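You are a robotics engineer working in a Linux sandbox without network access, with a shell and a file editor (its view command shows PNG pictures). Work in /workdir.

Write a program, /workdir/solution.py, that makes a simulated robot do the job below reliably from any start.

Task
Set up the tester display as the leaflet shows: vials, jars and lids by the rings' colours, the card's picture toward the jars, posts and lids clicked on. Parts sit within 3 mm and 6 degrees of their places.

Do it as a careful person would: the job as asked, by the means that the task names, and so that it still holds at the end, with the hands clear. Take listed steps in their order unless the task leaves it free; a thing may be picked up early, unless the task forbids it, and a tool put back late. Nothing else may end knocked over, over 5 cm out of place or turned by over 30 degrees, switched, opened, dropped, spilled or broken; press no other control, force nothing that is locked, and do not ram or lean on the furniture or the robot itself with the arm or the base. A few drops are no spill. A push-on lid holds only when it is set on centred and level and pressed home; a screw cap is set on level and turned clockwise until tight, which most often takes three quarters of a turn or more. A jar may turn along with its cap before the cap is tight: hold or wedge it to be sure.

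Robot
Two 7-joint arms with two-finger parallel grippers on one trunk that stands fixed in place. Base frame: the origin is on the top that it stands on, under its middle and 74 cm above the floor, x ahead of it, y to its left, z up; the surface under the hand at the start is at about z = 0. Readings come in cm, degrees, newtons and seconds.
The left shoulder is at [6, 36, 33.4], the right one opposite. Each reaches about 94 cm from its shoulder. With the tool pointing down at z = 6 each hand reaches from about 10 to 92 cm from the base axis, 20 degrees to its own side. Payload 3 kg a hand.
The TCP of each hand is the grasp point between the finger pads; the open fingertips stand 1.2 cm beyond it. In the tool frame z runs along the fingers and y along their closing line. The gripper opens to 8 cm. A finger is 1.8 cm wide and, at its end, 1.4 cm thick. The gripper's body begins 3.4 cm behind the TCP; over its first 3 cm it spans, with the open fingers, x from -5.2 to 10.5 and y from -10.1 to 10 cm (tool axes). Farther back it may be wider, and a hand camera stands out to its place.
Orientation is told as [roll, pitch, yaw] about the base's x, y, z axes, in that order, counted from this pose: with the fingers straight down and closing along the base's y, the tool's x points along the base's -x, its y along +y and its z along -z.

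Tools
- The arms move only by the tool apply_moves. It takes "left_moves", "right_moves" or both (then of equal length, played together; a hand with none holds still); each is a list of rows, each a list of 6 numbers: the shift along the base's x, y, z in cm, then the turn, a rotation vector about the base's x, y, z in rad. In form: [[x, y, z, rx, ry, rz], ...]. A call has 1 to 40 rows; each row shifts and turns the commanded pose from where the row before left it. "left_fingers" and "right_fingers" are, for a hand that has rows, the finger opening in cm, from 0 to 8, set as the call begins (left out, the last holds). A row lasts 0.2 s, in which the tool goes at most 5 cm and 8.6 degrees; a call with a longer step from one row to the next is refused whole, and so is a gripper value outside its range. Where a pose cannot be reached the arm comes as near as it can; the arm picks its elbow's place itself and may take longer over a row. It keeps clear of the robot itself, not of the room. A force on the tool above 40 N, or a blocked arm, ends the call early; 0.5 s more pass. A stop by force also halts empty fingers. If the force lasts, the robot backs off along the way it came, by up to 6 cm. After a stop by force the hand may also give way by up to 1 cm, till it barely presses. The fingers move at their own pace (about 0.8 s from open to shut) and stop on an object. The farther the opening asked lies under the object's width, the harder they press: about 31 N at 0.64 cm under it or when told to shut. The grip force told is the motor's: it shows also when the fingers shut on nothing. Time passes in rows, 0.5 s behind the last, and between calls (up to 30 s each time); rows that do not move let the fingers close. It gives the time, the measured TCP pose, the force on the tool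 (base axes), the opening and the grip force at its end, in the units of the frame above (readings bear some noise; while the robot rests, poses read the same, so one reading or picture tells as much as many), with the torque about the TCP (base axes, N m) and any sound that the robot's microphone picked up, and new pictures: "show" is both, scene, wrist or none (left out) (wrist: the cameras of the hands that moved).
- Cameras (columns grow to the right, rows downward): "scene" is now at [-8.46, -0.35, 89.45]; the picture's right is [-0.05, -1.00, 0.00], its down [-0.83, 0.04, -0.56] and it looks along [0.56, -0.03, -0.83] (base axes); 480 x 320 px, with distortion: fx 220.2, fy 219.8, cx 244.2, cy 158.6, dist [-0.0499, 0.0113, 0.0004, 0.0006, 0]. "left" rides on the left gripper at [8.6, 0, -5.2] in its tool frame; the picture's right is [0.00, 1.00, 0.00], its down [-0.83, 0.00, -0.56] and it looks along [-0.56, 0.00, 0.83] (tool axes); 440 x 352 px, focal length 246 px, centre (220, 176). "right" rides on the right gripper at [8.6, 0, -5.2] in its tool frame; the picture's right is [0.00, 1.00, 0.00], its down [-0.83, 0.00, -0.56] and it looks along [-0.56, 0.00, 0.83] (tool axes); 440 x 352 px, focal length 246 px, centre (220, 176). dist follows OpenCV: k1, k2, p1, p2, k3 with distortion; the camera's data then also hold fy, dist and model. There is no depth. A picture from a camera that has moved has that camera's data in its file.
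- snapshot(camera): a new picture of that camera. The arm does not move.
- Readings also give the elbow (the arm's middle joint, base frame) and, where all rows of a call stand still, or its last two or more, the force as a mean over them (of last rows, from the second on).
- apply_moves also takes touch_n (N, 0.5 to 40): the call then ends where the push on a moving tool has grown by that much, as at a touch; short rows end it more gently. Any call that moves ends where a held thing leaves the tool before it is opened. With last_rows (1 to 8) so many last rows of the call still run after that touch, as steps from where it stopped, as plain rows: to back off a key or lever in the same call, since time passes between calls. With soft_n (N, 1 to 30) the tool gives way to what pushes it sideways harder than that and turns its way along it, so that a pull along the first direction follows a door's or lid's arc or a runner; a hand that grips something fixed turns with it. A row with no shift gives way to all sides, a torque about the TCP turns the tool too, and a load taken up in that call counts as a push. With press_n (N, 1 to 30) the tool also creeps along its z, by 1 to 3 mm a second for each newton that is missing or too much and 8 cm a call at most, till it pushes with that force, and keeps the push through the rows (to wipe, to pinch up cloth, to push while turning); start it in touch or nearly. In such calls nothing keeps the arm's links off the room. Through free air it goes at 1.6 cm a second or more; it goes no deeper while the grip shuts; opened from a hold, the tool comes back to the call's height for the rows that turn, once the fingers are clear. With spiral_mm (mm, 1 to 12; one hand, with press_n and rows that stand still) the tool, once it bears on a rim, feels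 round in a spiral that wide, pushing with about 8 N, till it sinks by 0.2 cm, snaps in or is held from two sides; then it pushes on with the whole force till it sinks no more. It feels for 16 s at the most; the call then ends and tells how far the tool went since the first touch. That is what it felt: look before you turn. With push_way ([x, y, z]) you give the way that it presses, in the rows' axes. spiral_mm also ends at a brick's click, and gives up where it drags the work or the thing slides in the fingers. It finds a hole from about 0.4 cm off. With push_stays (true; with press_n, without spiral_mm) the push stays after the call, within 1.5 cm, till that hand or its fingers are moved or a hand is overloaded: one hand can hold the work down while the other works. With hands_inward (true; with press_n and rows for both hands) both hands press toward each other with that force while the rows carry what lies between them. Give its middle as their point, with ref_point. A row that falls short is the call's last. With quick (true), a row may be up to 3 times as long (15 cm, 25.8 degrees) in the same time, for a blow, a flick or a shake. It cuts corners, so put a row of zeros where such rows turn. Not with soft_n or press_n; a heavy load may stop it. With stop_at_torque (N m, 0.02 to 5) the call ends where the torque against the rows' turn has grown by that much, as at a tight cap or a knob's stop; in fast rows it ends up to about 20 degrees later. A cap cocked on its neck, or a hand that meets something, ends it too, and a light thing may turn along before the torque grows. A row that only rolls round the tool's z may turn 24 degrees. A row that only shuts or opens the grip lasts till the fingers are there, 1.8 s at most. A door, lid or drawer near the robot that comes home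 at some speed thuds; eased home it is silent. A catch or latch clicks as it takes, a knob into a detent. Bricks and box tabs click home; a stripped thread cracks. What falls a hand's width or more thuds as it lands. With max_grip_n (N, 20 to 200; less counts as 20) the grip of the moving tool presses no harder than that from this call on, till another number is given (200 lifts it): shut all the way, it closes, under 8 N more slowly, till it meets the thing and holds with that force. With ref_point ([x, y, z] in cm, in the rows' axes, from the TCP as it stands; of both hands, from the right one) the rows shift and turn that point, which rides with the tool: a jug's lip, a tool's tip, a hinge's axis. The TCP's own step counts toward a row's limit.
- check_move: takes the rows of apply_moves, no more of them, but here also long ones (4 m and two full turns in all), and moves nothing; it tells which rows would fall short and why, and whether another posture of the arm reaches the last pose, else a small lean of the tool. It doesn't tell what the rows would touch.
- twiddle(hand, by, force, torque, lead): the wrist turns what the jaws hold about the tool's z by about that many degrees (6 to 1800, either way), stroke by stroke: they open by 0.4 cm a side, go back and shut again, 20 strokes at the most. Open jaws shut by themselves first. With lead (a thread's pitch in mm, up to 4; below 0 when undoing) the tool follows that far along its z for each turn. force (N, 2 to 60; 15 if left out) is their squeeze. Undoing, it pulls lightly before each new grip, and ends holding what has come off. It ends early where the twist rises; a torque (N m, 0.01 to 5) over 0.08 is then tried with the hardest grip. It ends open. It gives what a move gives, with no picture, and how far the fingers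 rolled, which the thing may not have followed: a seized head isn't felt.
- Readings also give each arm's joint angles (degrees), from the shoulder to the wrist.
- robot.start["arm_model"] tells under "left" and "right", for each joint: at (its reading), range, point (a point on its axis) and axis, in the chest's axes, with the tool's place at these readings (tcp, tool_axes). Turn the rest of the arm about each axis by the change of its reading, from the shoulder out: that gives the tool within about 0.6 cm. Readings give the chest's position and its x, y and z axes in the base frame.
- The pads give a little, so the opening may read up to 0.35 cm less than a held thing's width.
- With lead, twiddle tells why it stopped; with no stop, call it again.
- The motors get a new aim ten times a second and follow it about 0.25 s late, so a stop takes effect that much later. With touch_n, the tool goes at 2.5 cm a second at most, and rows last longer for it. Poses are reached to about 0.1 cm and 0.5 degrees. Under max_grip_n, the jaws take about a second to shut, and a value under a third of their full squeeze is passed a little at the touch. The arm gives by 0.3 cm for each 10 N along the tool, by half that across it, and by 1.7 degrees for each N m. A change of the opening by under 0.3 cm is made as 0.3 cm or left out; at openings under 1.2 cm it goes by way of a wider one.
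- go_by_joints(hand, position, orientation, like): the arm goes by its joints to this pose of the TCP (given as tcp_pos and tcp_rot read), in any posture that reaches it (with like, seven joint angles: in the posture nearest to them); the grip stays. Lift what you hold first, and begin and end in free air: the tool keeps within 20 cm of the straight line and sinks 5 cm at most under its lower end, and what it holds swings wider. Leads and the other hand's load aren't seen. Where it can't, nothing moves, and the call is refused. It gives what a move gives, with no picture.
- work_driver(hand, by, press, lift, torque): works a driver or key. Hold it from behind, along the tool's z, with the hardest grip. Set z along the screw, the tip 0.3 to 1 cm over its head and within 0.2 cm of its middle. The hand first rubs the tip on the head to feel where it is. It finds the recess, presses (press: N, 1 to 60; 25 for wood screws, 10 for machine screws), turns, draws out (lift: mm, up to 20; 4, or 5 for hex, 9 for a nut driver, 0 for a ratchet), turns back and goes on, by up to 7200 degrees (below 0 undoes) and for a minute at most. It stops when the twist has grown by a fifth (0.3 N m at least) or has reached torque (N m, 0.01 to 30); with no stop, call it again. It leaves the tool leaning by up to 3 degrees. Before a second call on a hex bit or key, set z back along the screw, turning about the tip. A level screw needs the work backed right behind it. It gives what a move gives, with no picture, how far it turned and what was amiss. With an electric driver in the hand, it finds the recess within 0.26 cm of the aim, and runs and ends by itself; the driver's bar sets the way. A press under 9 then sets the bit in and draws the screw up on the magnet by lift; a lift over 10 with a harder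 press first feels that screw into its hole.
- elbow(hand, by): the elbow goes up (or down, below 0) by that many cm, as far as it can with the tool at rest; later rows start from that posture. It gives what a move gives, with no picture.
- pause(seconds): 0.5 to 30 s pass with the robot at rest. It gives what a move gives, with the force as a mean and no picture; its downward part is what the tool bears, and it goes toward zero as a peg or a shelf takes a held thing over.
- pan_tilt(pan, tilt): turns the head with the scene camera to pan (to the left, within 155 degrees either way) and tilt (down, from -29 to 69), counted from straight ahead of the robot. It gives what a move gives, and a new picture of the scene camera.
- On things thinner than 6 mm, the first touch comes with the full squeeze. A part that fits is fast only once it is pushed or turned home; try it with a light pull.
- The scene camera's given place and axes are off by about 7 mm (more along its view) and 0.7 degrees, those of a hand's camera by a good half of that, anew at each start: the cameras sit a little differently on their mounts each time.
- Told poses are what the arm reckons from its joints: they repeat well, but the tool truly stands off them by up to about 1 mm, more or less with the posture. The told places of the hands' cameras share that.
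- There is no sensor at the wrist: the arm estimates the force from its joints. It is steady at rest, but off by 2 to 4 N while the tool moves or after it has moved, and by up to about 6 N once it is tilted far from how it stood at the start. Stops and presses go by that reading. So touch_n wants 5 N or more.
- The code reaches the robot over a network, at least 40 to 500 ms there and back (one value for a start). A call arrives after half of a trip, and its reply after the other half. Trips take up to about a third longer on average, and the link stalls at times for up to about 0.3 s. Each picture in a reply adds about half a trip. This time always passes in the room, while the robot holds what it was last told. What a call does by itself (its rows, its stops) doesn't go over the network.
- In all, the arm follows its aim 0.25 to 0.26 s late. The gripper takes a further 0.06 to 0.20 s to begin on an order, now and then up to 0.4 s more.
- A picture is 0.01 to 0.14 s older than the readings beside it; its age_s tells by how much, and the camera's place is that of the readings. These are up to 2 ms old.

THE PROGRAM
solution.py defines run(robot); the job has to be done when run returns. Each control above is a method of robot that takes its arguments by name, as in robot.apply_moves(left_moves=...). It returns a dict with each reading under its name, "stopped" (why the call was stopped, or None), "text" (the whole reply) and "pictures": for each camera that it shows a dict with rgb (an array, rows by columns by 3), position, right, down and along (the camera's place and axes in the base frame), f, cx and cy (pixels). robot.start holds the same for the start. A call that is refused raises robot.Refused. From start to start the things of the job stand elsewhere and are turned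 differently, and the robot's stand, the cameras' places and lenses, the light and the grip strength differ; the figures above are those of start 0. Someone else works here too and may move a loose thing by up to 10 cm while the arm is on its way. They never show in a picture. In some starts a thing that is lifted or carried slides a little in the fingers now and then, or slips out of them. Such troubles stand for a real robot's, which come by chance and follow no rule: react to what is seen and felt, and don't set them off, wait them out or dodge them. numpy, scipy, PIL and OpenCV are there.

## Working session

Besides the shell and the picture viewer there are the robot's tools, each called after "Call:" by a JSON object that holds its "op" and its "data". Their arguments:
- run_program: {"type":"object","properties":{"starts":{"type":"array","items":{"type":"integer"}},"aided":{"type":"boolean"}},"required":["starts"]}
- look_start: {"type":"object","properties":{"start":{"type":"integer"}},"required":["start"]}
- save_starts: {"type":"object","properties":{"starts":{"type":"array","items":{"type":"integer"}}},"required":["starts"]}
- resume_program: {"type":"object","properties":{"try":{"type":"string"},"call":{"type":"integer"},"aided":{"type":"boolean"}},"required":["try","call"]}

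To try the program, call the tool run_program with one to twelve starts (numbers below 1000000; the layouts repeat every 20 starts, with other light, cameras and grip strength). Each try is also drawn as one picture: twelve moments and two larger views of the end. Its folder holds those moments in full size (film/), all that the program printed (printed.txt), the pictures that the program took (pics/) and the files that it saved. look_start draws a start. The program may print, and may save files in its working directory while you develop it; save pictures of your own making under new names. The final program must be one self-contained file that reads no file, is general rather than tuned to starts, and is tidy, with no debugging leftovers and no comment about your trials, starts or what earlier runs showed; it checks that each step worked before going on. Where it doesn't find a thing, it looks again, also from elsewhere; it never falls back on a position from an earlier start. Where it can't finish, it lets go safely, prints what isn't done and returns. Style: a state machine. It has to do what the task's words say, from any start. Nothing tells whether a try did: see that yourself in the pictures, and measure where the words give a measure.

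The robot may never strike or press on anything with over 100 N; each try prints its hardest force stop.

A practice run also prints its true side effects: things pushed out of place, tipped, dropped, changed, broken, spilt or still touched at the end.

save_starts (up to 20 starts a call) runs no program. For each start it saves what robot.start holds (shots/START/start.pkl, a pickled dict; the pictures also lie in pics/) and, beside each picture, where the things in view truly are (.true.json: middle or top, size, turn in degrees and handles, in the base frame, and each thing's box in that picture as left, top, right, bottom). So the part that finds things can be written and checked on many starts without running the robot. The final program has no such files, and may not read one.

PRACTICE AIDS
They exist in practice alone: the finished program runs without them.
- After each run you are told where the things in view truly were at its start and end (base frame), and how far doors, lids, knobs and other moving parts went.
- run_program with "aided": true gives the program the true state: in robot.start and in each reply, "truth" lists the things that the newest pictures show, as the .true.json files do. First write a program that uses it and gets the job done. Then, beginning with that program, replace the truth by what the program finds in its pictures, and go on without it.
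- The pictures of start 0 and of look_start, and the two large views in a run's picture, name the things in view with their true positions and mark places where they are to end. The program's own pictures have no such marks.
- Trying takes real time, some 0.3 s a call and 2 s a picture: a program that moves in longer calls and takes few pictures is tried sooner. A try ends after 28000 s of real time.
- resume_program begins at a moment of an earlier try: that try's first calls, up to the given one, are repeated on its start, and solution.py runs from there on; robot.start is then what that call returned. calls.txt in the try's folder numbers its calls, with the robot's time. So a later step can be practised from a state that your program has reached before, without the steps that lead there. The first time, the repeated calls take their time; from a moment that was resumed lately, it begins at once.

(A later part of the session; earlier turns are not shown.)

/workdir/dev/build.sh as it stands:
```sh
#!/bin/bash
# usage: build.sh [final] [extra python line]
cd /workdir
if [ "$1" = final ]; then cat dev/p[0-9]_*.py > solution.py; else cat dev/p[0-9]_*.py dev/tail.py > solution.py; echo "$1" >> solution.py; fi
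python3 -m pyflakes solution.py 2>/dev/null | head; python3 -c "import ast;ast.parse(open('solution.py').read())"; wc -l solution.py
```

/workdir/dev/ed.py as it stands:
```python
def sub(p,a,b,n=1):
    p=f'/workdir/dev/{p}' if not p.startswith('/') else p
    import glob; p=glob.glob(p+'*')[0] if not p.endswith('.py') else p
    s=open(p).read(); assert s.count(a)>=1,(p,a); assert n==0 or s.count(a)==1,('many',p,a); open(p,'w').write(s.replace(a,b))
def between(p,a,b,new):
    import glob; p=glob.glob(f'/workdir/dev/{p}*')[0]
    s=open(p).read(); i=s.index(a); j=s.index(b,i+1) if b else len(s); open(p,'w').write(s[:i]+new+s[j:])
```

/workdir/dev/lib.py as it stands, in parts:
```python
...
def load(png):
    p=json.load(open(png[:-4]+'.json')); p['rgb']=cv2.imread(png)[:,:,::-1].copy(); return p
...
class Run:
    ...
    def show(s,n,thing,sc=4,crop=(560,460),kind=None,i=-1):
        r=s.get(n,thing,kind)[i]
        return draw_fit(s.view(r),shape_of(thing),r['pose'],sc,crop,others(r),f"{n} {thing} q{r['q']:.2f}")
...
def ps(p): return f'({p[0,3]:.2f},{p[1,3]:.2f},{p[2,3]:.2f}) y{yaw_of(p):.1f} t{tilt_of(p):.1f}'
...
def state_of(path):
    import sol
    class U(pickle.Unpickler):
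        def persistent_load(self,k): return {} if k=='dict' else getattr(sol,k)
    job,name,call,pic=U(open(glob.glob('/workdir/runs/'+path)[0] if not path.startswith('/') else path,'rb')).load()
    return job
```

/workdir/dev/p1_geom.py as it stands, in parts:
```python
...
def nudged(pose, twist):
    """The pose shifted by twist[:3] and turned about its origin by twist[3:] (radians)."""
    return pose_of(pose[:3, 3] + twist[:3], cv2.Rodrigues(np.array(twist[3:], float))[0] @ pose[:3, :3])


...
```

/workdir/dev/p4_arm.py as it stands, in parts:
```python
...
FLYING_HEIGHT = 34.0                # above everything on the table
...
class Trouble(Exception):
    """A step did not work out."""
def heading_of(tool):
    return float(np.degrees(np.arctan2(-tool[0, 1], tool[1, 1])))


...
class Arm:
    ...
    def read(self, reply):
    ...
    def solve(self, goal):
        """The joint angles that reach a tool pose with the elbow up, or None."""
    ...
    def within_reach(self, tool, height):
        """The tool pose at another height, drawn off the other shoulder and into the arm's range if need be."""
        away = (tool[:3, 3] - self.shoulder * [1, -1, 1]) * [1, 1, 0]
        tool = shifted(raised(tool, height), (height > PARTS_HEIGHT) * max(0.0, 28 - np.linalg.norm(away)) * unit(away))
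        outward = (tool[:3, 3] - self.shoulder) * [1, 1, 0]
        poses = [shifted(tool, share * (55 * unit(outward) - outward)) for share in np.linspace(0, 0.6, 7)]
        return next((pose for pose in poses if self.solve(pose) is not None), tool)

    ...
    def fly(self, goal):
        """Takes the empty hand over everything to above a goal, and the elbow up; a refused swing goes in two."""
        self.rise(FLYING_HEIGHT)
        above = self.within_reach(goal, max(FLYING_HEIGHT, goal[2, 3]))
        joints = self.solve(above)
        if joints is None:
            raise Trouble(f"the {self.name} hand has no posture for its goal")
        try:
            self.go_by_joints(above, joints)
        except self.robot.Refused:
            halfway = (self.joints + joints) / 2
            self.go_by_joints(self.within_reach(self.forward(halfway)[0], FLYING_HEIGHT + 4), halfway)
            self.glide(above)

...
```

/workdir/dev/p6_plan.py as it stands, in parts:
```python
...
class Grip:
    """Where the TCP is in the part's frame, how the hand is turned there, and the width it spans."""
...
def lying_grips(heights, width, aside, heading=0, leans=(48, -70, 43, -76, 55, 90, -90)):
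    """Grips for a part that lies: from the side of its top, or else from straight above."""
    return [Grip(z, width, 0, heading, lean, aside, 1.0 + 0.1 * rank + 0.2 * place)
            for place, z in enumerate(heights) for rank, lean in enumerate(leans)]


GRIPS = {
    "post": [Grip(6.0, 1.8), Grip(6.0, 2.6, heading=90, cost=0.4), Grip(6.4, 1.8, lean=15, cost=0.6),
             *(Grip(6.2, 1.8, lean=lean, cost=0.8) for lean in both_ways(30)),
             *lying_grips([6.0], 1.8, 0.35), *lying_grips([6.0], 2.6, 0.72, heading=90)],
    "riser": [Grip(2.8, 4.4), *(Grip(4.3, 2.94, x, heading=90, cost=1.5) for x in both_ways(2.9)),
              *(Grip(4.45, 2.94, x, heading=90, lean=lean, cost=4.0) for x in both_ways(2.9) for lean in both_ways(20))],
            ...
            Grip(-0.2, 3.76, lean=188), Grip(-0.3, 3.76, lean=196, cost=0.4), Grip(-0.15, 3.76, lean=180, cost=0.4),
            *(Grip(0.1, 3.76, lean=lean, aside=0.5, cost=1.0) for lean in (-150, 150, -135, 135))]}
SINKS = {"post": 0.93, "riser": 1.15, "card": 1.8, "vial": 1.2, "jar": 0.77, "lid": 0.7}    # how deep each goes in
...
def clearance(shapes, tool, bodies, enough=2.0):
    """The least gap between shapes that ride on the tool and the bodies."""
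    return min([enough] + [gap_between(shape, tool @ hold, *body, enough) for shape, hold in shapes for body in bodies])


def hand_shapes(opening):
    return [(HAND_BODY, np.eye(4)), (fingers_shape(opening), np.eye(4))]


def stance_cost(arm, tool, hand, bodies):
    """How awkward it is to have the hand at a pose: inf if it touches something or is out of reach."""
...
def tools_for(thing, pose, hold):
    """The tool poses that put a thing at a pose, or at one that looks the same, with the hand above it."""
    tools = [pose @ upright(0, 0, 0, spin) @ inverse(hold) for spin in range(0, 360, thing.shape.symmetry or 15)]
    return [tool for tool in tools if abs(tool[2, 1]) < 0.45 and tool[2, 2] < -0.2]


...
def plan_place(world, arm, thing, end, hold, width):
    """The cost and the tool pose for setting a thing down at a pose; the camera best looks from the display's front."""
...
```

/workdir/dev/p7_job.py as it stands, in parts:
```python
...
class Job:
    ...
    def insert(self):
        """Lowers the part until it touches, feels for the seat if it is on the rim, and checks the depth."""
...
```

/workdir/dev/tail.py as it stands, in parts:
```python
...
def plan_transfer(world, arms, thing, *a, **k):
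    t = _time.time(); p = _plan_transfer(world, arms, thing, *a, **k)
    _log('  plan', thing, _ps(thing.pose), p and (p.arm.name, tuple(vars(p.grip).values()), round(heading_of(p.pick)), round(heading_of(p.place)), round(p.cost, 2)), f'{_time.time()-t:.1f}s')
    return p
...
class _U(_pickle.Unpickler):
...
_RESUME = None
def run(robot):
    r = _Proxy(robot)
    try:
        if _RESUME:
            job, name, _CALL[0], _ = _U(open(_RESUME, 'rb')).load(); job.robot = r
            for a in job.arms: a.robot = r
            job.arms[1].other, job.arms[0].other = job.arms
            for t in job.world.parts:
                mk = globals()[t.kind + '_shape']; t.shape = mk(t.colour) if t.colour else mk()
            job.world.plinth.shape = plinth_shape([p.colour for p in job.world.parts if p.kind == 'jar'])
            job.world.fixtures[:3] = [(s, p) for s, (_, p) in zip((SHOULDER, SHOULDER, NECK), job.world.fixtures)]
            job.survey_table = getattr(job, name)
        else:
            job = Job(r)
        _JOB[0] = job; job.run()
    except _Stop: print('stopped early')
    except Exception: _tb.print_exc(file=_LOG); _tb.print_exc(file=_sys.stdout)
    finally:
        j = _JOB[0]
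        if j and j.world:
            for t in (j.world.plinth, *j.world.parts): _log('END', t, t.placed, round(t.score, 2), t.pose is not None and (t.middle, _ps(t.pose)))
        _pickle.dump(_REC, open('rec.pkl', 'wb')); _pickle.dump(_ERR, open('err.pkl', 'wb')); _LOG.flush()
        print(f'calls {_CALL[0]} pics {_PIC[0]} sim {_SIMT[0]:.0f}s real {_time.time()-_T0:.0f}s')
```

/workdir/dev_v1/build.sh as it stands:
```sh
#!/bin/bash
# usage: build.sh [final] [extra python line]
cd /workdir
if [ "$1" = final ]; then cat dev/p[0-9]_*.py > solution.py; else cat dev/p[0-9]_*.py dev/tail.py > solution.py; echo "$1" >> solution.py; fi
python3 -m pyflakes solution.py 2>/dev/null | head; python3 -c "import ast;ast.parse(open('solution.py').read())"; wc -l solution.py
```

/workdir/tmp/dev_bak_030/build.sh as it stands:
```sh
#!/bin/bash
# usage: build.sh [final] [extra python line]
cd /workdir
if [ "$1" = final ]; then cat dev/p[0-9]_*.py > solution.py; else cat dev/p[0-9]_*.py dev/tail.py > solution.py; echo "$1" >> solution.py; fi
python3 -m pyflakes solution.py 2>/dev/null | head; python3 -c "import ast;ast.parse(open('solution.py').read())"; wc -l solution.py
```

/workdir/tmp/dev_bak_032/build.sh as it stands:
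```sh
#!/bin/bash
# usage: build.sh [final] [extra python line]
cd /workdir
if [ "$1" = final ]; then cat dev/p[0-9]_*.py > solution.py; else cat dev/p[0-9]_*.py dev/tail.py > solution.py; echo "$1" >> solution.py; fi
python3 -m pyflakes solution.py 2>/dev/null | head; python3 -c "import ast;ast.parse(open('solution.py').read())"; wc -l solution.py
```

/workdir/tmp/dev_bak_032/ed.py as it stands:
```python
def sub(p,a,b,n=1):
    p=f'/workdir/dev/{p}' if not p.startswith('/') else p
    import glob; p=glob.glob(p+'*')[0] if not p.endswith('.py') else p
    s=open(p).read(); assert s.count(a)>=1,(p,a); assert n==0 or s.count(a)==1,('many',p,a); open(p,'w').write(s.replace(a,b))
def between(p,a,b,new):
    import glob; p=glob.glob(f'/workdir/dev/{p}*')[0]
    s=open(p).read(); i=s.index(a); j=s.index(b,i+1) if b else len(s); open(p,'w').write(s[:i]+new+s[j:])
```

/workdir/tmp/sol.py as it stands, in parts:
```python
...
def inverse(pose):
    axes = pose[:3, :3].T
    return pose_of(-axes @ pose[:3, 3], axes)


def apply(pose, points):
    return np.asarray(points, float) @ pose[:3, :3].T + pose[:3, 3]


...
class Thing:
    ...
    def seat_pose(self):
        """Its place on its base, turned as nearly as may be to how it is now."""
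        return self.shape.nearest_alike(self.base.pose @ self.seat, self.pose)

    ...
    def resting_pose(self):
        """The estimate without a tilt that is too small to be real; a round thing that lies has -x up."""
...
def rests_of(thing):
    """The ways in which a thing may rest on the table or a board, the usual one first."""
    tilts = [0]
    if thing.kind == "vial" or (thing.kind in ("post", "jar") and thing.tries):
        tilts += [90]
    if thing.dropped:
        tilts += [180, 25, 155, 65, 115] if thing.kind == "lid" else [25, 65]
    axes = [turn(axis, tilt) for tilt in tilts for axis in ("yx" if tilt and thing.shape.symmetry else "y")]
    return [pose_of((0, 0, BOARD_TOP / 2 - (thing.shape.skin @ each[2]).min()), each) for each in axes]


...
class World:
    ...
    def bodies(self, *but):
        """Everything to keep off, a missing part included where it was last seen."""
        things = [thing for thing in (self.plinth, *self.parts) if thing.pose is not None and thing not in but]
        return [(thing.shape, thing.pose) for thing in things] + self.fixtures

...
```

```bash
cd /workdir/dev && sed -n 70,100p lib.py; cd ../runs/034_start56; grep -n "== approach teal vial" -A6 log.txt | sed -n '8,30p' | grep -v "y133.0 t91.0 " | cut -c1-220;  grep -B3 "TROUBLE approach" log.txt | cut -c1-200 | head -12; ls *.pkl | tail -12; cd /workdir/dev; python3 - <<'E'
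from lib import *
R=Run('034_start41'); a=R.show(119,'purple lid',3,(600,460))
R=Run('034_start56'); b=R.show(62,'teal vial',2.5,(700,460))
cv2.imwrite('/workdir/tmp/a.png',np.hstack([a,b]))
E
```

```text
    im=cv2.resize((np.sqrt(view.linear)*255).astype(np.uint8)[:,:,::-1],None,fx=sc,fy=sc,interpolation=cv2.INTER_CUBIC)
    for shape,pose,B in items:
        o=visible_outline(view,shape,pose,view.may_hide(shape,pose,B))[0]
        if not len(o.points): continue
        off,w,n=find_edges(view,o,pose,1.5)
        uv=(view.project(apply(pose,o.points))+.5)*sc-.5
        g=np.minimum(2*w,1)*ramp(np.abs(off),1.3,0.6)
        for u,k in zip(np.clip(uv,-9999,9999),g): cv2.circle(im,tuple(int(round(a)) for a in u),1,(0,int(255*k),int(255*(1-k))),-1)
    im=cv2.getRectSubPix(im,size,(float(centre[0]*sc),float(centre[1]*sc)))
    cv2.putText(im,text,(4,16),0,0.5,(0,0,255),1); return im

def state_of(path):
    import sol
    class U(pickle.Unpickler):
        def persistent_load(self,k): return {} if k=='dict' else getattr(sol,k)
    job,name,call,pic=U(open(glob.glob('/workdir/runs/'+path)[0] if not path.startswith('/') else path,'rb')).load()
    return job
--
507:[259   552s r 686] == approach teal vial 
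508-[259   552s r 690]   plan teal vial (45.79,-39.14,1.36) y132.3 t90.8 None 4.2s
509-[259   552s r 690] == find_stopover teal vial 
510-[260   560s r 694]     apply r 2  [48.01, -37.84, 34.01] [0.0, 17.8, 60.0] F [2.1, 0.0, 1.5] g 7.99 J [4, -17, 0, 134, -16, 73, -50] ez 65.99  
511-[261   561s r 695]     go_by r 0  [44.85, -32.19, 34.04] [-0.1, 18.0, 60.0] F [2.0, -1.1, 2.2] g 7.99 J [12, -21, 0, 138, -14, 75, -43] ez 65.9  
512-[262   562s r 696]     apply r 2 {'right_fingers': 8.0} [44.82, -32.22, 29.76] [0.0, 18.0, 60.0] F [1.7, -0.9, 2.3] g 7.99 J [11, -18, 0, 142, -14, 69, -42] ez 65.99  
513-[263   562s r 697]     pic 62 right
--
1055:[263   562s r 961] == approach teal vial 
1057-[264   594s r 983]     apply r 2  [44.79, -32.18, 34.0] [0.0, 17.8, 60.0] F [0.4, 0.6, 2.9] g 7.99 J [11, -21, 0, 138, -14, 75, -43] ez 65.9  
1058-[264   594s r 983] !! TROUBLE approach teal vial the right hand has no posture for its goal
1059-[264   594s r 983] == recover teal vial 
1060-[265   595s r 984]     apply r 1 {'right_fingers': 8.0} [44.79, -32.18, 33.97] [0.0, 17.9, 60.0] F [0.4, 0.6, 2.9] g 7.99 J [11, -21, 0, 138, -14, 75, -43] ez 65.91  
1061-[265   595s r 984] == choose_part teal vial 
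--
1063:[265   595s r 990] == approach teal vial 
1065-[265   595s r 996] == find_stopover teal vial 
1066-[266   602s r1001]     go_by r 0  [45.38, -32.37, 34.02] [-0.1, 17.8, 90.1] F [0.3, -0.6, 1.7] g 7.99 J [13, -25, 0, 143, -19, 67, -69] ez 65.49  
1067-[267   604s r1002]     apply r 2 {'right_fingers': 8.0} [45.36, -32.37, 29.66] [-0.1, 17.8, 89.8] F [1.0, -1.4, 1.7] g 7.99 J [12, -22, 0, 147, -20, 60, -67] ez 65.81  
1068-[268   604s r1003]     pic 63 right
[263   562s r 961] == approach teal vial 
[263   562s r 963]   plan teal vial (45.81,-39.18,1.47) y133.0 t91.0 ('right', (3.3, 2.2, 0, 0, 90, 0.55, 1.5), -142, -172, np.float64(5.29)) 1.6s
[264   594s r 983]     apply r 2  [44.79, -32.18, 34.0] [0.0, 17.8, 60.0] F [0.4, 0.6, 2.9] g 7.99 J [11, -21, 0, 138, -14, 75, -43] ez 65.9  
[264   594s r 983] !! TROUBLE approach teal vial the right hand has no posture for its goal
--
[273   647s r1402] == approach teal vial 
[273   647s r1402]   plan teal vial (45.80,-39.17,1.71) y135.9 t91.5 ('right', (3.3, 2.2, 0, 0, 90, 0.55, 1.5), -142, -172, np.float64(3.32)) 0.7s
[274   679s r1420]     apply r 2  [45.34, -30.27, 33.97] [-0.1, 18.0, -90.0] F [1.3, -1.4, 0.2] g 7.99 J [0, -27, 1, 146, 21, 63, 81] ez 65.29  
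[274   679s r1420] !! TROUBLE approach teal vial the right hand has no posture for its goal
--
[278   688s r1552] == approach teal vial 
[278   688s r1553]   plan teal vial (45.79,-39.18,1.76) y136.4 t91.6 ('right', (3.3, 2.2, 0, 0, 90, 0.55, 1.5), -142, -172, np.float64(3.55)) 0.5s
state_0279.pkl
state_0280.pkl
state_0284.pkl
state_0285.pkl
state_0289.pkl
state_0290.pkl
state_0294.pkl
state_0295.pkl
state_0299.pkl
state_0300.pkl
state_0304.pkl
state_0305.pkl
```

View /workdir/tmp/a.png

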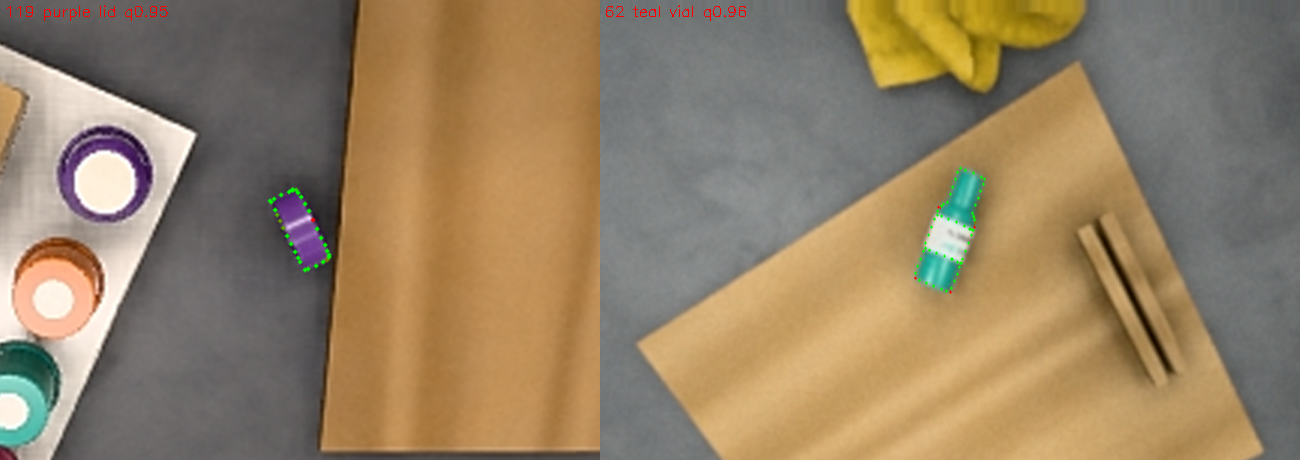

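```bash
cd /workdir/dev && cat > /workdir/tmp/d56.py <<'E'
import sys; sys.path.insert(0,'/workdir/dev')
from lib import *
job=state_of('034_start56/state_0264.pkl'); w=job.world; p=job.part
print(p,ps(p.pose),p.middle,'stop',ps(job.stopover)); print(job.arms[1].limits)
for s,q in w.fixtures: print('  fix',round(s.radius,1),ps(q))
rest=p.resting_pose(); B=w.bodies(p)
for g in GRIPS['vial'][3:10]:
  for arm in job.arms:
    for t in tools_for(p,rest,inverse(g.pose)):
        if abs(t[2,1])>0.1: continue
        h=hand_shapes(g.width+.6); j=arm.solve(t)
        print(g.z,g.lean,arm.name,round(heading_of(t)),'low',[round(apply(t,s.skin)[:,2].min(),2) for s,_ in h],'j',None if j is None else j.round(),'clear',round(clearance(h,t,B),2),'cost',round(stance_cost(arm,t,h,B),2),'fly',arm.solve(arm.within_reach(t,34)) is not None)
E
python3 /workdir/tmp/d56.py | sed 's/np.float64//g'
```

```text
teal vial (45.81,-39.18,1.47) y133.0 t91.0 [ 43.34 -41.11   1.42] stop (51.97,-24.85,1.72) y8.3 t90.0
[[-164.  164.]
 [ -99.   99.]
 [-164.  164.]
 [   6.  174.]
 [-164.  164.]
 [ -33.  179.]
 [-209.  119.]]
  fix 27.4 (6.01,36.01,0.00) y0.0 t0.0
  fix 27.4 (6.01,-35.99,0.00) y0.0 t0.0
  fix 36.5 (0.00,0.00,0.00) y0.0 t0.0
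  fix 5.5 (30.00,-65.00,0.00) y0.0 t0.0
  fix 5.5 (30.00,-60.00,0.00) y0.0 t0.0
  fix 5.5 (30.00,-55.00,0.00) y0.0 t0.0
  fix 5.5 (30.00,-50.00,0.00) y0.0 t0.0
  fix 5.5 (35.00,-65.00,0.00) y0.0 t0.0
  fix 5.5 (35.00,-60.00,0.00) y0.0 t0.0
  fix 5.5 (35.00,-55.00,0.00) y0.0 t0.0
  fix 5.5 (35.00,-50.00,0.00) y0.0 t0.0
  fix 26.3 (28.89,-2.77,1.63) y86.7 t0.6
  fix 5.1 (36.22,-32.58,0.63) y90.3 t0.0
3.3 48 left -142 low [(1.46), (0.47)] j None clear -2.23 cost inf fly True
3.3 48 right -142 low [(1.46), (0.47)] j [-16.  20.   0. 153. 119.  39.   9.] clear -2.23 cost inf fly True
3.3 -70 left 38 low [(1.88), (0.52)] j None clear -2.54 cost inf fly True
3.3 -70 right 38 low [(1.88), (0.52)] j [  -3.   21.    0.  148.  110.   14. -150.] clear -2.54 cost inf fly True
3.3 43 left -142 low [(0.88), (0.49)] j None clear -2.24 cost inf fly True
3.3 43 right -142 low [(0.88), (0.49)] j [-20.  21.   0. 153. 118.  45.   6.] clear -2.24 cost inf fly True
3.3 -76 left 38 low [(3.13), (0.57)] j None clear -2.69 cost inf fly True
3.3 -76 right 38 low [(3.13), (0.57)] j [   0.   21.    0.  148.  100.    9. -137.] clear -2.69 cost inf fly True
3.3 55 left -142 low [(2.28), (0.47)] j None clear -1.61 cost inf fly True
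3.3 55 right -142 low [(2.28), (0.47)] j [-12.  20.   0. 151. 119.  31.  13.] clear -1.61 cost inf fly True
3.3 90 left -142 low [(5.53), (0.75)] j None clear 2.0 cost inf fly True
3.3 90 right -142 low [(5.53), (0.75)] j None clear 2.0 cost inf fly False
3.3 -90 left 38 low [(5.53), (0.75)] j None clear -1.02 cost inf fly True
3.3 -90 right 38 low [(5.53), (0.75)] j [ -6.  19.   0. 157.  11.   3. -55.] clear -1.02 cost inf fly True
```

```bash
cd /workdir/dev && python3 - <<'E'
from ed import *
sub('p4','''        above = self.within_reach(goal, max(FLYING_HEIGHT, goal[2, 3]))
        joints = self.solve(above)
        if joints is None:
            raise Trouble(f"the {self.name} hand has no posture for its goal")
''','''        for spin in np.radians([0, 15, -15]):       # the wrist's range ends a little differently up there
            above = self.within_reach(nudged(goal, [0, 0, 0, 0, 0, spin]), max(FLYING_HEIGHT, goal[2, 3]))
            joints = self.solve(above)
            if joints is not None:
                break
        else:
            raise Trouble(f"the {self.name} hand has no posture for its goal")
''')
sub('p6','''            *(Grip(0.1, 3.76, lean=lean, aside=0.5, cost=1.0) for lean in (-150, 150, -135, 135))]}''',
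'''            *(Grip(0.1, 3.76, lean=lean, aside=0.5, cost=1.0) for lean in (-150, 150, -135, 135)),
            *lying_grips([1.6], 3.76, 0.3, leans=(45, -45, 33, -55)), *lying_grips([0.9], 3.76, 0.6, leans=(90, -90))]}''')
sub('p5','''    if thing.kind == "vial" or (thing.kind in ("post", "jar") and thing.tries):''','''    if thing.kind == "vial" or (thing.kind in ("post", "jar", "lid") and thing.tries):''')
E
grep -n "def nudged" -A4 p1_geom.py; cat > /workdir/tmp/d41.py <<'E'
import sys; sys.path.insert(0,'/workdir/dev')
from lib import *
job=state_of('034_start41/state_0411.pkl'); w=job.world; p=job.part
job.arms[1].other, job.arms[0].other = job.arms
print(p,ps(p.pose),p.middle)
rest=p.resting_pose(); B=w.bodies(p)
for g in GRIPS['lid'][6:]:
  for arm in job.arms:
    pc=plan_place(w,arm,p,p.seat_pose(),inverse(g.pose),g.width)[0]
    for t in tools_for(p,rest,inverse(g.pose)):
        if abs(t[2,1])>0.1: continue
        h=hand_shapes(g.width+.6); j=arm.solve(t)
        print(g.z,g.lean,arm.name,round(heading_of(t)),'low',[round(apply(t,s.skin)[:,2].min(),2) for s,_ in h],'j',None if j is None else j.round(),'clear',round(clearance(h,t,B),2),'cost',round(stance_cost(arm,t,h,B),2),'place',round(pc,2))
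pl=plan_transfer(w,job.arms,p,rest,p.seat_pose()); print(pl and (pl.arm.name,pl.grip,pl.cost))
E
python3 /workdir/tmp/d41.py | sed 's/np.float64//g'
```

```text
55:def nudged(pose, twist):
56-    """The pose shifted by twist[:3] and turned about its origin by twist[3:] (radians)."""
57-    return pose_of(pose[:3, 3] + twist[:3], cv2.Rodrigues(np.array(twist[3:], float))[0] @ pose[:3, :3])
58-
59-
purple lid (50.69,13.06,1.60) y-145.0 t81.3 [50.4  13.63  1.7 ]
0.1 -150 left -63 low [(-2.44), (0.85)] j [ 38.  61.   0.  79. -24. 105. -17.] clear -4.63 cost inf place 0.1
0.1 -150 right -63 low [(-2.44), (0.85)] j [34. 55.  0. 94. 84. 68. 34.] clear -4.63 cost inf place 0.1
0.1 150 left 117 low [(-6.78), (0.85)] j [  38.   61.    0.   79.  -24.  105. -197.] clear -4.63 cost inf place 0.05
0.1 150 right 117 low [(-6.78), (0.85)] j [  34.   55.    0.   94.   84.   68. -146.] clear -4.63 cost inf place 0.05
0.1 -135 left -63 low [(0.38), (0.69)] j [ 36.  50.   0.  94. -22.  87. -16.] clear -2.25 cost inf place 0.48
0.1 -135 right -63 low [(0.38), (0.69)] j [38. 50.  0. 97. 76. 55. 41.] clear -2.25 cost inf place 0.48
0.1 135 left 117 low [(-4.41), (0.69)] j [  36.   50.    0.   94.  -22.   87. -196.] clear -2.25 cost inf place 0.05
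0.1 135 right 117 low [(-4.41), (0.69)] j [  38.   50.    0.   97.   76.   55. -139.] clear -2.25 cost inf place 0.05
1.6 45 left 117 low [(2.42), (0.65)] j [ 26.  28.   0. 134. 119.  24.  27.] clear 2.0 cost 0.75 place inf
1.6 45 right 117 low [(2.42), (0.65)] j [ 57.  58.   0.  76. -33.  70. -42.] clear 2.0 cost 0.0 place inf
1.6 -45 left -63 low [(-1.1), (0.65)] j [  26.   28.    0.  134.  119.   24. -153.] clear -1.59 cost inf place 1.96
1.6 -45 right -63 low [(-1.1), (0.65)] j None clear -1.59 cost inf place 1.77
1.6 33 left 117 low [(1.02), (0.68)] j None clear 0.43 cost inf place 1.34
1.6 33 right 117 low [(1.02), (0.68)] j [ 60.  65.   0.  65. -39.  83. -41.] clear 0.43 cost 1.13 place 1.43
1.6 -55 left -63 low [(0.94), (0.68)] j [  30.   29.    0.  133.  105.   15. -136.] clear -0.66 cost inf place 1.71
1.6 -55 right -63 low [(0.94), (0.68)] j None clear -0.66 cost inf place 1.64
0.9 90 left 117 low [(4.81), (1.02)] j None clear 0.27 cost inf place inf
0.9 90 right 117 low [(4.81), (1.02)] j [ 47.  46.   0. 100.  15.  32. -82.] clear 0.27 cost 1.6 place inf
0.9 -90 left -63 low [(5.58), (1.02)] j [ 27.  29.   0. 131. -11.  28. -26.] clear 2.0 cost 0.0 place inf
0.9 -90 right -63 low [(5.58), (1.02)] j [ 47.  46.   0. 100.  15.  32.  98.] clear 2.0 cost 0.14 place inf
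('right', Grip(z=1.6, width=3.76, x=0, heading=0, lean=33, aside=0.3, cost=1.2), (4.766941982144001))
```

```bash
cd /workdir/dev && python3 - <<'E'
from ed import *
sub('p6','''            *lying_grips([1.6], 3.76, 0.3, leans=(45, -45, 33, -55)), *lying_grips([0.9], 3.76, 0.6, leans=(90, -90))]}''',
'''            *lying_grips([1.7], 3.76, 0.3, leans=(45, -55, 33))]}''')
E
python3 /workdir/tmp/d41.py | sed 's/np.float64//g' | tail -7; python3 - <<'E'
s=open('/workdir/dev/tail.py').read()
s=s.replace("""        if _RESUME:
            job, name, _CALL[0], _ = _U(open(_RESUME, 'rb')).load(); job.robot = r""","""        if _RESUME:
            path = _RESUME if isinstance(_RESUME, str) else _RESUME[min(_RESUME, key=lambda t: abs(t - robot.start['t']))]
            job, name, _CALL[0], _ = _U(open(path, 'rb')).load(); job.robot = r""")
open('/workdir/dev/tail.py','w').write(s)
E
./build.sh "_RESUME={552:'/workdir/runs/034_start56/state_0259.pkl',806:'/workdir/runs/034_start41/state_0411.pkl'}; _STOP = lambda job, name: name == 'choose_part' and job.part is not None and job.part.placed or job.setbacks > 10"
```

```text
1.7 45 left 117 low [(2.44), (0.67)] j [ 26.  28.   0. 134. 119.  24.  27.] clear 2.0 cost 0.75 place inf
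1.7 45 right 117 low [(2.44), (0.67)] j [ 57.  58.   0.  76. -33.  70. -42.] clear 2.0 cost 0.0 place inf
1.7 -55 left -63 low [(0.96), (0.69)] j [  30.   28.    0.  133.  105.   15. -136.] clear -0.6 cost inf place 1.57
1.7 -55 right -63 low [(0.96), (0.69)] j None clear -0.6 cost inf place 1.48
1.7 33 left 117 low [(1.03), (0.69)] j None clear 0.45 cost inf place 1.19
1.7 33 right 117 low [(1.03), (0.69)] j [ 60.  65.   0.  64. -39.  83. -41.] clear 0.45 cost 1.08 place 1.28
('right', Grip(z=1.7, width=3.76, x=0, heading=0, lean=33, aside=0.3, cost=1.2), (4.557566576976845))
2238 solution.py
```

Call:
{"op": "resume_program", "data": {"try": "034_start41", "call": 411}}

```text
start 41: the program ran to its end; ended at 889 s after 30 calls; force stops 0; side effects: none; picture: runs/035_start41/film.png
truly, at the start (base frame, cm): display plinth middle [53.6, -4.3, 1.3], turned 157.0 degrees; display riser middle [47.6, -29.9, 2.6], turned 122.0 degrees; header card middle [36.2, -32.5, 4.8], turned 90.0 degrees; pink serum vial middle [58.0, -29.7, 3.8], turned 90.0 degrees; pink cream jar middle [59.0, 20.5, 2.2], turned 90.0 degrees; teal serum vial middle [66.0, -40.9, 3.2], turned -92.0 degrees; teal cream jar middle [67.0, 18.6, 1.6], turned 165.0 degrees; orange serum vial middle [66.5, -23.7, 3.2], turned 60.0 degrees; orange cream jar middle [52.0, 20.5, 2.2], turned 90.0 degrees; purple serum vial middle [67.0, -35.9, 3.2], turned 108.0 degrees; purple cream jar middle [52.0, 27.7, 2.2], turned 90.0 degrees; card post middle [41.0, 35.5, 4.6], turned 90.0 degrees; card post middle [52.0, 35.5, 4.6], turned 90.0 degrees; pink jar lid middle [38.0, 27.7, 1.3], turned 90.0 degrees; teal jar lid middle [38.0, 20.5, 1.3], turned 90.0 degrees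; orange jar lid middle [44.0, 25.9, 1.3], turned -104.0 degrees
truly, at the end (base frame, cm): display plinth middle [53.6, -4.3, 1.3], turned 157.0 degrees; display riser middle [53.2, -5.6, 3.4], turned 157.0 degrees; header card middle [50.8, -10.8, 11.8], turned 157.0 degrees; pink serum vial middle [61.2, -9.0, 7.4], turned 104.0 degrees; pink cream jar middle [63.8, -2.7, 3.0], turned 75.0 degrees; teal serum vial middle [55.9, -6.7, 7.4], turned -47.0 degrees; teal cream jar middle [58.5, -0.3, 3.0], turned 151.0 degrees; orange serum vial middle [50.6, -4.4, 7.4], turned 105.0 degrees; orange cream jar middle [53.2, 1.9, 3.0], turned -47.0 degrees; purple serum vial middle [45.2, -2.1, 7.4], turned -116.0 degrees; purple cream jar middle [47.9, 4.2, 3.0], turned 60.0 degrees; card post middle [57.3, -13.6, 5.4], turned 157.0 degrees; card post middle [44.4, -8.1, 5.4], turned 157.0 degrees; pink jar lid middle [38.0, 27.7, 1.3], turned 90.0 degrees; teal jar lid middle [38.0, 20.5, 1.3], turned 90.0 degrees; orange jar lid middle [53.2, 1.9, 4.5], turned -45.0 degrees
approach (purple lid): no grip is free and in reach
orange lid: set
stopped early
calls 441 pics 6 sim 888s real 809s
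```

Call:
{"op": "resume_program", "data": {"try": "034_start56", "call": 259}}

```text
start 56: the program ran to its end; ended at 617 s after 26 calls; force stops 0; side effects: none; picture: runs/036_start56/film.png
truly, at the start (base frame, cm): display plinth middle [51.3, -2.7, 1.3], turned 171.0 degrees; display riser middle [66.5, -33.7, 2.3], turned 97.0 degrees; header card middle [36.2, -32.5, 4.8], turned 90.0 degrees; pink serum vial middle [56.3, -31.5, 3.8], turned 82.0 degrees; pink cream jar middle [67.5, 23.9, 1.6], turned 57.0 degrees; teal serum vial middle [48.5, -36.9, 3.8], turned 176.0 degrees; teal cream jar middle [59.0, 25.9, 2.2], turned 91.0 degrees; orange serum vial middle [55.0, -27.1, 3.8], turned 113.0 degrees; orange cream jar middle [52.1, 18.6, 2.2], turned 91.0 degrees; purple serum vial middle [58.0, -35.3, 3.8], turned 90.0 degrees; purple cream jar middle [52.0, 25.8, 2.2], turned 91.0 degrees; card post middle [40.9, 33.4, 4.6], turned 91.0 degrees; card post middle [51.9, 33.6, 4.6], turned 91.0 degrees; pink jar lid middle [38.0, 25.6, 1.3], turned 91.0 degrees; teal jar lid middle [38.1, 18.4, 1.3], turned 91.0 degrees; orange jar lid middle [45.0, 25.7, 1.3], turned 91.0 degrees
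truly, at the end (base frame, cm): display plinth middle [51.2, -2.9, 1.3], turned 170.0 degrees; display riser middle [51.0, -4.3, 3.4], turned 170.0 degrees; header card middle [49.8, -9.8, 11.8], turned 170.0 degrees; pink serum vial middle [59.6, -5.7, 7.4], turned 173.0 degrees; pink cream jar middle [67.5, 23.9, 1.6], turned 57.0 degrees; teal serum vial middle [53.8, -4.8, 7.4], turned -159.0 degrees; teal cream jar middle [59.0, 25.9, 2.2], turned 91.0 degrees; orange serum vial middle [48.2, -3.7, 7.4], turned 113.0 degrees; orange cream jar middle [52.1, 18.6, 2.2], turned 91.0 degrees; purple serum vial middle [42.5, -2.8, 7.4], turned 150.0 degrees; purple cream jar middle [52.0, 25.8, 2.2], turned 91.0 degrees; card post middle [56.9, -11.1, 5.4], turned 171.0 degrees; card post middle [43.1, -8.6, 5.4], turned -10.0 degrees; pink jar lid middle [38.0, 25.6, 1.3], turned 91.0 degrees; teal jar lid middle [38.1, 18.4, 1.3], turned 91.0 degrees; orange jar lid middle [45.0, 25.7, 1.3], turned 91.0 degrees
teal vial: set
stopped early
calls 285 pics 7 sim 616s real 594s
```

```bash
cd /workdir/runs/035_start41 && sed -n 1,26p log.txt | cut -c1-210; cd ../036_start56; grep -v "y133.0 t91.0 \|y133\.. t9" log.txt | grep "==\|TROUBLE\|STOP\|plan\|detour" | cut -c1-170 | grep -v "plan teal vial (45" | head -30
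```

```text
[411     0s r 714] == choose_part purple lid 
[411     0s r 715]   plan pink lid (37.89,27.68,0.58) y-20.1 t1.5 ('right', (1.5, 3.76, 0.0, 0.0, 8, 0.0, 0.0), -155, -155, np.float64(2.26)) 1.7s
[411     0s r 717]   plan teal lid (37.97,20.51,0.69) y-44.9 t1.3 ('right', (1.5, 3.76, 0.0, 0.0, 8, 0.0, 0.0), -120, -135, np.float64(2.2)) 1.7s
[411     0s r 719]   plan orange lid (43.97,25.89,0.67) y-2.0 t0.1 ('left', (1.5, 3.76, 0.0, 0.0, 8, 0.0, 0.0), -152, -92, np.float64(2.11)) 1.6s
[411     0s r 720]   plan purple lid (50.69,13.06,1.60) y-145.0 t81.3 ('right', (1.7, 3.76, 0, 0, 33, 0.3, 1.2), 117, -140, np.float64(4.56)) 1.7s
[411     0s r 720] == approach purple lid 
[411     0s r 722]   plan purple lid (50.69,13.06,1.60) y-145.0 t81.3 ('right', (1.7, 3.76, 0, 0, 33, 0.3, 1.2), 117, -140, np.float64(4.56)) 1.7s
[412   821s r 728]     apply l 1  [46.54, 20.24, 34.04] [0.1, 17.9, -150.0] F [-0.4, -1.0, -0.2] g 8.01 J [25, -25, 0, 146, -19, 50, -113] ez 65.49  
[413   824s r 730]     go_by l 0  [42.08, 61.22, 41.96] [0.0, 0.0, 34.9] F [0.1, -1.3, -0.1] g 8.01 J [-34, -22, -1, 128, 0, 73, 0] ez 65.82  
[414   828s r 733]     go_by r 0  [49.95, 14.55, 33.99] [0.0, 48.3, 116.9] F [0.8, 1.7, -1.8] g 4.0 J [60, 41, 1, 62, -40, 106, -56] ez 51.79  
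[415   830s r 734]     apply r 6 {'right_fingers': 8.0} [49.96, 14.51, 13.75] [-0.1, 48.3, 116.7] F [-1.3, 4.0, -3.6] g 8.01 J [59, 52, 2, 71, -40, 89, -44] ez 46.2  
[416   830s r 735]     pic 1 right
[416   830s r 735]   match 1 purple lid q0.00 v1.00 (50.76,12.87,1.59) y-145.3 t81.4 d [ 0.07 -0.19 -0.  ]
[416   830s r 736]   find 1 purple lid q0.96 v1.00 (44.57,10.67,2.16) y13.0 t88.7
[416   830s r 736]   plan purple lid (44.57,10.67,2.16) y93.6 t88.7 None 0.8s
[416   830s r 736] !! TROUBLE approach purple lid no grip is free and in reach
[416   830s r 736] == recover purple lid 
[417   833s r 738]     apply r 1 {'right_fingers': 8.0} [49.94, 14.5, 13.66] [0.0, 48.2, 116.8] F [0.0, 2.3, -2.3] g 8.01 J [59, 52, 2, 71, -40, 89, -44] ez 46.2  
[418   836s r 740]     apply r 11  [49.93, 14.47, 34.0] [0.0, 48.2, 116.9] F [0.1, 3.1, -3.8] g 8.01 J [60, 41, 2, 62, -41, 106, -56] ez 51.91  
[418   836s r 740] == choose_part purple lid 
[418   836s r 742]   plan pink lid (37.89,27.68,0.58) y-20.1 t1.5 ('right', (1.5, 3.76, 0.0, 0.0, 8, 0.0, 0.0), -155, -155, np.float64(2.26)) 1.8s
[418   836s r 744]   plan teal lid (37.97,20.51,0.69) y-44.9 t1.3 ('right', (1.5, 3.76, 0.0, 0.0, 8, 0.0, 0.0), -120, -135, np.float64(2.2)) 2.0s
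[418   836s r 745]   plan orange lid (43.97,25.89,0.67) y-2.0 t0.1 ('left', (1.5, 3.76, 0.0, 0.0, 8, 0.0, 0.0), -152, -92, np.float64(2.11)) 1.8s
[418   836s r 747]   plan purple lid (44.57,10.67,2.16) y93.6 t88.7 None 1.6s
[418   836s r 747] == approach orange lid 
[418   836s r 749]   plan orange lid (43.97,25.89,0.67) y-2.0 t0.1 ('left', (1.5, 3.76, 0.0, 0.0, 8, 0.0, 0.0), -152, -92, np.float64(2.11)) 1.7s
[259     0s r 517] == choose_part teal vial 
[259     0s r 520] == approach teal vial 
[259     0s r 523] == find_stopover teal vial 
[263   566s r 534]   plan teal vial (48.64,-37.22,0.35) y47.5 t1.5 ('right', (3.9, 2.2, 0.0, 0.0, -38, 0.0, 0.9), 47, 77, np.float64(2.24)) 3.1s
[263   566s r 534] == approach teal vial 
[263   566s r 537]   plan teal vial (48.64,-37.22,0.35) y47.5 t1.5 ('right', (3.9, 2.2, 0.0, 0.0, -38, 0.0, 0.9), 47, 77, np.float64(2.24)) 3.1s
[267   578s r 546]   plan teal vial (48.62,-37.16,0.40) y46.8 t0.9 ('right', (3.9, 2.2, 0.0, 0.0, -38, 0.0, 0.9), 47, 77, np.float64(2.25)) 1.8s
[269   582s r 550] == grasp teal vial 
[272   589s r 555] == carry teal vial 
[274   594s r 563] == align teal vial 
[279   605s r 581] == insert teal vial 
[282   613s r 590]     apply r 8 {'touch_n': 7.0} [53.95, -4.8, 7.97] [-0.5, 38.1, 76.7] F [2.9, -0.1, 2.0] g 2.08 J [29, 43, 14, 94, -31, 80, -20] ez 51.01 STOP stopped 
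[282   613s r 590] == release teal vial h-0.04 off [-0.04 -0.01]
[284   616s r 593] == verify teal vial h-0.04 off [-0.03 -0.02]
[285   616s r 594] == choose_part teal vial 
```

```bash
cd /workdir/dev && python3 - <<'E'
from ed import *
sub('p6','''            *lying_grips([1.7], 3.76, 0.3, leans=(45, -55, 33))]}''',
'''            *lying_grips([1.7], 3.76, 0.3, leans=(33, -55)), *lying_grips([0.9], 3.76, 0.6, leans=(90, -90))]}''')
E
sed -i "s#034_start41/state_0411#035_start41/state_0418#" /workdir/tmp/d41.py; sed -i "s#p=job.part#p=[q for q in w.parts if str(q)=='purple lid'][0]#; s#\[6:\]#[10:]#" /workdir/tmp/d41.py; python3 /workdir/tmp/d41.py | sed 's/np.float64//g'; ./build.sh "_RESUME={552:'/workdir/runs/034_start56/state_0259.pkl',806:'/workdir/runs/034_start41/state_0411.pkl'}; _STOP = lambda job, name: job.setbacks > 10"
```

```text
purple lid (44.57,10.67,2.16) y93.6 t88.7 [45.23 10.69  2.18]
1.7 33 left 1 low [(0.55), (1.09)] j [24. 48.  0. 98. 20. 87. 14.] clear -0.88 cost inf place 1.31
1.7 33 right 1 low [(0.55), (1.09)] j [ 39.  69.   0.  58.  31. 101.  30.] clear -0.88 cost inf place 1.37
1.7 -55 left -179 low [(-0.2), (1.02)] j [  27.   35.    0.  117.   18.   59. -165.] clear -0.44 cost inf place 1.67
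1.7 -55 right -179 low [(-0.2), (1.02)] j [  43.   52.    0.   85.   23.   71. -151.] clear -0.44 cost inf place 1.67
0.9 90 left 1 low [(6.34), (1.57)] j [ 32.  25.   0. 142.  -3.  12.  37.] clear 0.14 cost inf place inf
0.9 90 right 1 low [(6.34), (1.57)] j [ 50.  39.   0. 112.  -2.  28.  50.] clear 0.14 cost inf place inf
0.9 -90 left -179 low [(6.34), (1.57)] j [  32.   25.    0.  142.   -3.   12. -143.] clear 0.14 cost inf place inf
0.9 -90 right -179 low [(6.34), (1.57)] j [  50.   39.    0.  112.   -2.   28. -130.] clear 0.14 cost inf place inf
None
2238 solution.py
```

Call:
{"op": "resume_program", "data": {"try": "034_start41", "call": 411}}

```text
start 41: the program ran to its end; ended at 1312 s after 176 calls; force stops 0; side effects: none; picture: runs/037_start41/film.png
truly, at the start (base frame, cm): display plinth middle [53.6, -4.3, 1.3], turned 157.0 degrees; display riser middle [47.6, -29.9, 2.6], turned 122.0 degrees; header card middle [36.2, -32.5, 4.8], turned 90.0 degrees; pink serum vial middle [58.0, -29.7, 3.8], turned 90.0 degrees; pink cream jar middle [59.0, 20.5, 2.2], turned 90.0 degrees; teal serum vial middle [66.0, -40.9, 3.2], turned -92.0 degrees; teal cream jar middle [67.0, 18.6, 1.6], turned 165.0 degrees; orange serum vial middle [66.5, -23.7, 3.2], turned 60.0 degrees; orange cream jar middle [52.0, 20.5, 2.2], turned 90.0 degrees; purple serum vial middle [67.0, -35.9, 3.2], turned 108.0 degrees; purple cream jar middle [52.0, 27.7, 2.2], turned 90.0 degrees; card post middle [41.0, 35.5, 4.6], turned 90.0 degrees; card post middle [52.0, 35.5, 4.6], turned 90.0 degrees; pink jar lid middle [38.0, 27.7, 1.3], turned 90.0 degrees; teal jar lid middle [38.0, 20.5, 1.3], turned 90.0 degrees; orange jar lid middle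 [44.0, 25.9, 1.3], turned -104.0 degrees
truly, at the end (base frame, cm): display plinth middle [53.6, -4.3, 1.3], turned 157.0 degrees; display riser middle [53.2, -5.6, 3.4], turned 157.0 degrees; header card middle [50.8, -10.8, 11.8], turned 157.0 degrees; pink serum vial middle [61.2, -9.0, 7.4], turned 104.0 degrees; pink cream jar middle [63.7, -2.7, 3.0], turned 75.0 degrees; teal serum vial middle [55.9, -6.7, 7.4], turned -47.0 degrees; teal cream jar middle [58.4, -0.4, 3.0], turned 152.0 degrees; orange serum vial middle [50.6, -4.4, 7.4], turned 105.0 degrees; orange cream jar middle [53.2, 1.8, 3.0], turned -48.0 degrees; purple serum vial middle [45.2, -2.1, 7.4], turned -116.0 degrees; purple cream jar middle [47.9, 4.1, 3.0], turned 60.0 degrees; card post middle [57.3, -13.6, 5.4], turned 157.0 degrees; card post middle [44.4, -8.1, 5.4], turned 157.0 degrees; pink jar lid middle [63.7, -2.7, 4.5], turned 60.0 degrees; teal jar lid middle [58.4, -0.4, 4.5], turned 120.0 degrees; orange jar lid middle [53.2, 1.8, 4.5], turned -44.0 degrees
approach (purple lid): no grip is free and in reach
orange lid: set
pink lid: set
teal lid: set
purple lid: set
The display is set up.
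calls 586 pics 33 sim 1312s real 1042s
```

```bash
cd /workdir/runs/037_start41 && grep "purple lid" log.txt | grep -v "  plan" | cut -c1-190 | tail -32; grep "END purple" log.txt
```

```text
[523  1137s r 670] == find_stopover purple lid 
[527  1146s r 677]   match 23 purple lid q0.99 v1.00 (44.53,10.63,1.94) y-83.6 t88.2 d [ 0.06  0.06 -0.03]
[527  1146s r 846]   detour purple lid 53 spots (60.76,8.48,1.90) y-59.9 t90.0 167.7s
[527  1146s r 846] == approach purple lid 
[531  1182s r 873]   match 24 purple lid q0.75 v1.00 (44.50,10.50,1.91) y-79.3 t87.5 d [-0.04 -0.12 -0.05]
[531  1182s r 876]   find 24 purple lid q0.77 v1.00 (44.43,10.51,2.00) y24.3 t86.2
[533  1189s r 882]   match 25 purple lid q0.70 v1.00 (44.40,10.54,2.01) y-75.4 t86.2 d [-0.1   0.01  0.1 ]
[533  1189s r 886]   find 25 purple lid q0.71 v1.00 (44.40,10.54,2.01) y-75.5 t86.3
[533  1189s r 886] == grasp purple lid 
[536  1199s r 896] == set_aside purple lid 
[542  1213s r 913] == choose_part purple lid 
[542  1213s r 914] == approach purple lid 
[547  1227s r 926]   match 26 purple lid q0.89 v1.00 (60.78,8.46,1.69) y-55.5 t89.7 d [ 0.02 -0.02 -0.21]
[549  1230s r 930]   match 27 purple lid q0.96 v1.00 (60.75,8.37,2.05) y116.6 t90.1 d [-0.04 -0.08  0.24]
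[549  1230s r 930] == grasp purple lid 
[552  1236s r 936] == carry purple lid 
[552  1236s r 936] == hand_over purple lid 
[556  1248s r 958]   held purple lid q0.65 v0.88 meas [ 0.1  -0.03 -0.32 -0.38 -0.45  0.38] sd [0.13 0.07 0.1  0.88 0.8  0.88] used [ 0.   -0.01 -0.22 -0.05 -0.28  0.04]
[565  1272s r 989] == carry purple lid 
[565  1272s r 989] == align purple lid 
[566  1272s r 990]   held purple lid q0.92 v0.87 meas [ 0.12 -0.05 -0.09  0.13  0.36 -0.  ] sd [0.12 0.06 0.09 0.77 0.76 0.94] used [ 0.05 -0.02 -0.05  0.01  0.25 -0.  ]
[569  1285s r1007]   held purple lid q0.93 v0.94 meas [ 0.08 -0.05 -0.01 -0.05  0.29  0.  ] sd [0.12 0.06 0.09 0.77 0.76 0.94] used [ 0.02 -0.02  0.   -0.01  0.12  0.  ]
[571  1287s r1010]   held purple lid q0.98 v0.87 meas [ 0.03  0.01 -0.04 -0.01  0.12  0.  ] sd [0.12 0.06 0.09 0.77 0.76 0.94] used [ 0.01  0.   -0.01 -0.    0.03  0.  ]
[571  1287s r1011] == insert purple lid 
[574  1292s r1017] == press purple lid h0.16 off [ 0.04 -0.05]
[577  1298s r1030] == release purple lid h0.03 off [ 0.03 -0.02]
[579  1301s r1032] == verify purple lid h-0.08 off [ 0.   -0.03]
[580  1301s r1033]   match 32 purple lid q0.99 v1.00 (47.81,4.18,3.89) y-89.2 t0.5 d [-0.01  0.03  0.07]
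[580  1301s r1033] == choose_part purple lid 
[580  1301s r1033] == inspect_display purple lid 
[584  1306s r1038]   match 33 purple lid q0.96 v1.00 (47.80,4.11,3.78) y156.7 t0.7 d [-0.03  0.03  0.08]
[586  1312s r1042] END purple lid True 0.99 (array([47.82,  4.08,  4.36]), '(47.83,4.08,3.70) y157.0 t0.3')
[586  1312s r1042] END purple vial True 0.97 (array([45.17, -2.15,  7.34]), '(45.16,-2.15,4.20) y156.7 t0.1')
[586  1312s r1042] END purple jar True 0.96 (array([47.82,  4.09,  2.86]), '(47.82,4.10,1.30) y157.0 t0.3')
[586  1312s r1042] END purple lid True 0.99 (array([47.82,  4.08,  4.36]), '(47.83,4.08,3.70) y157.0 t0.3')
```

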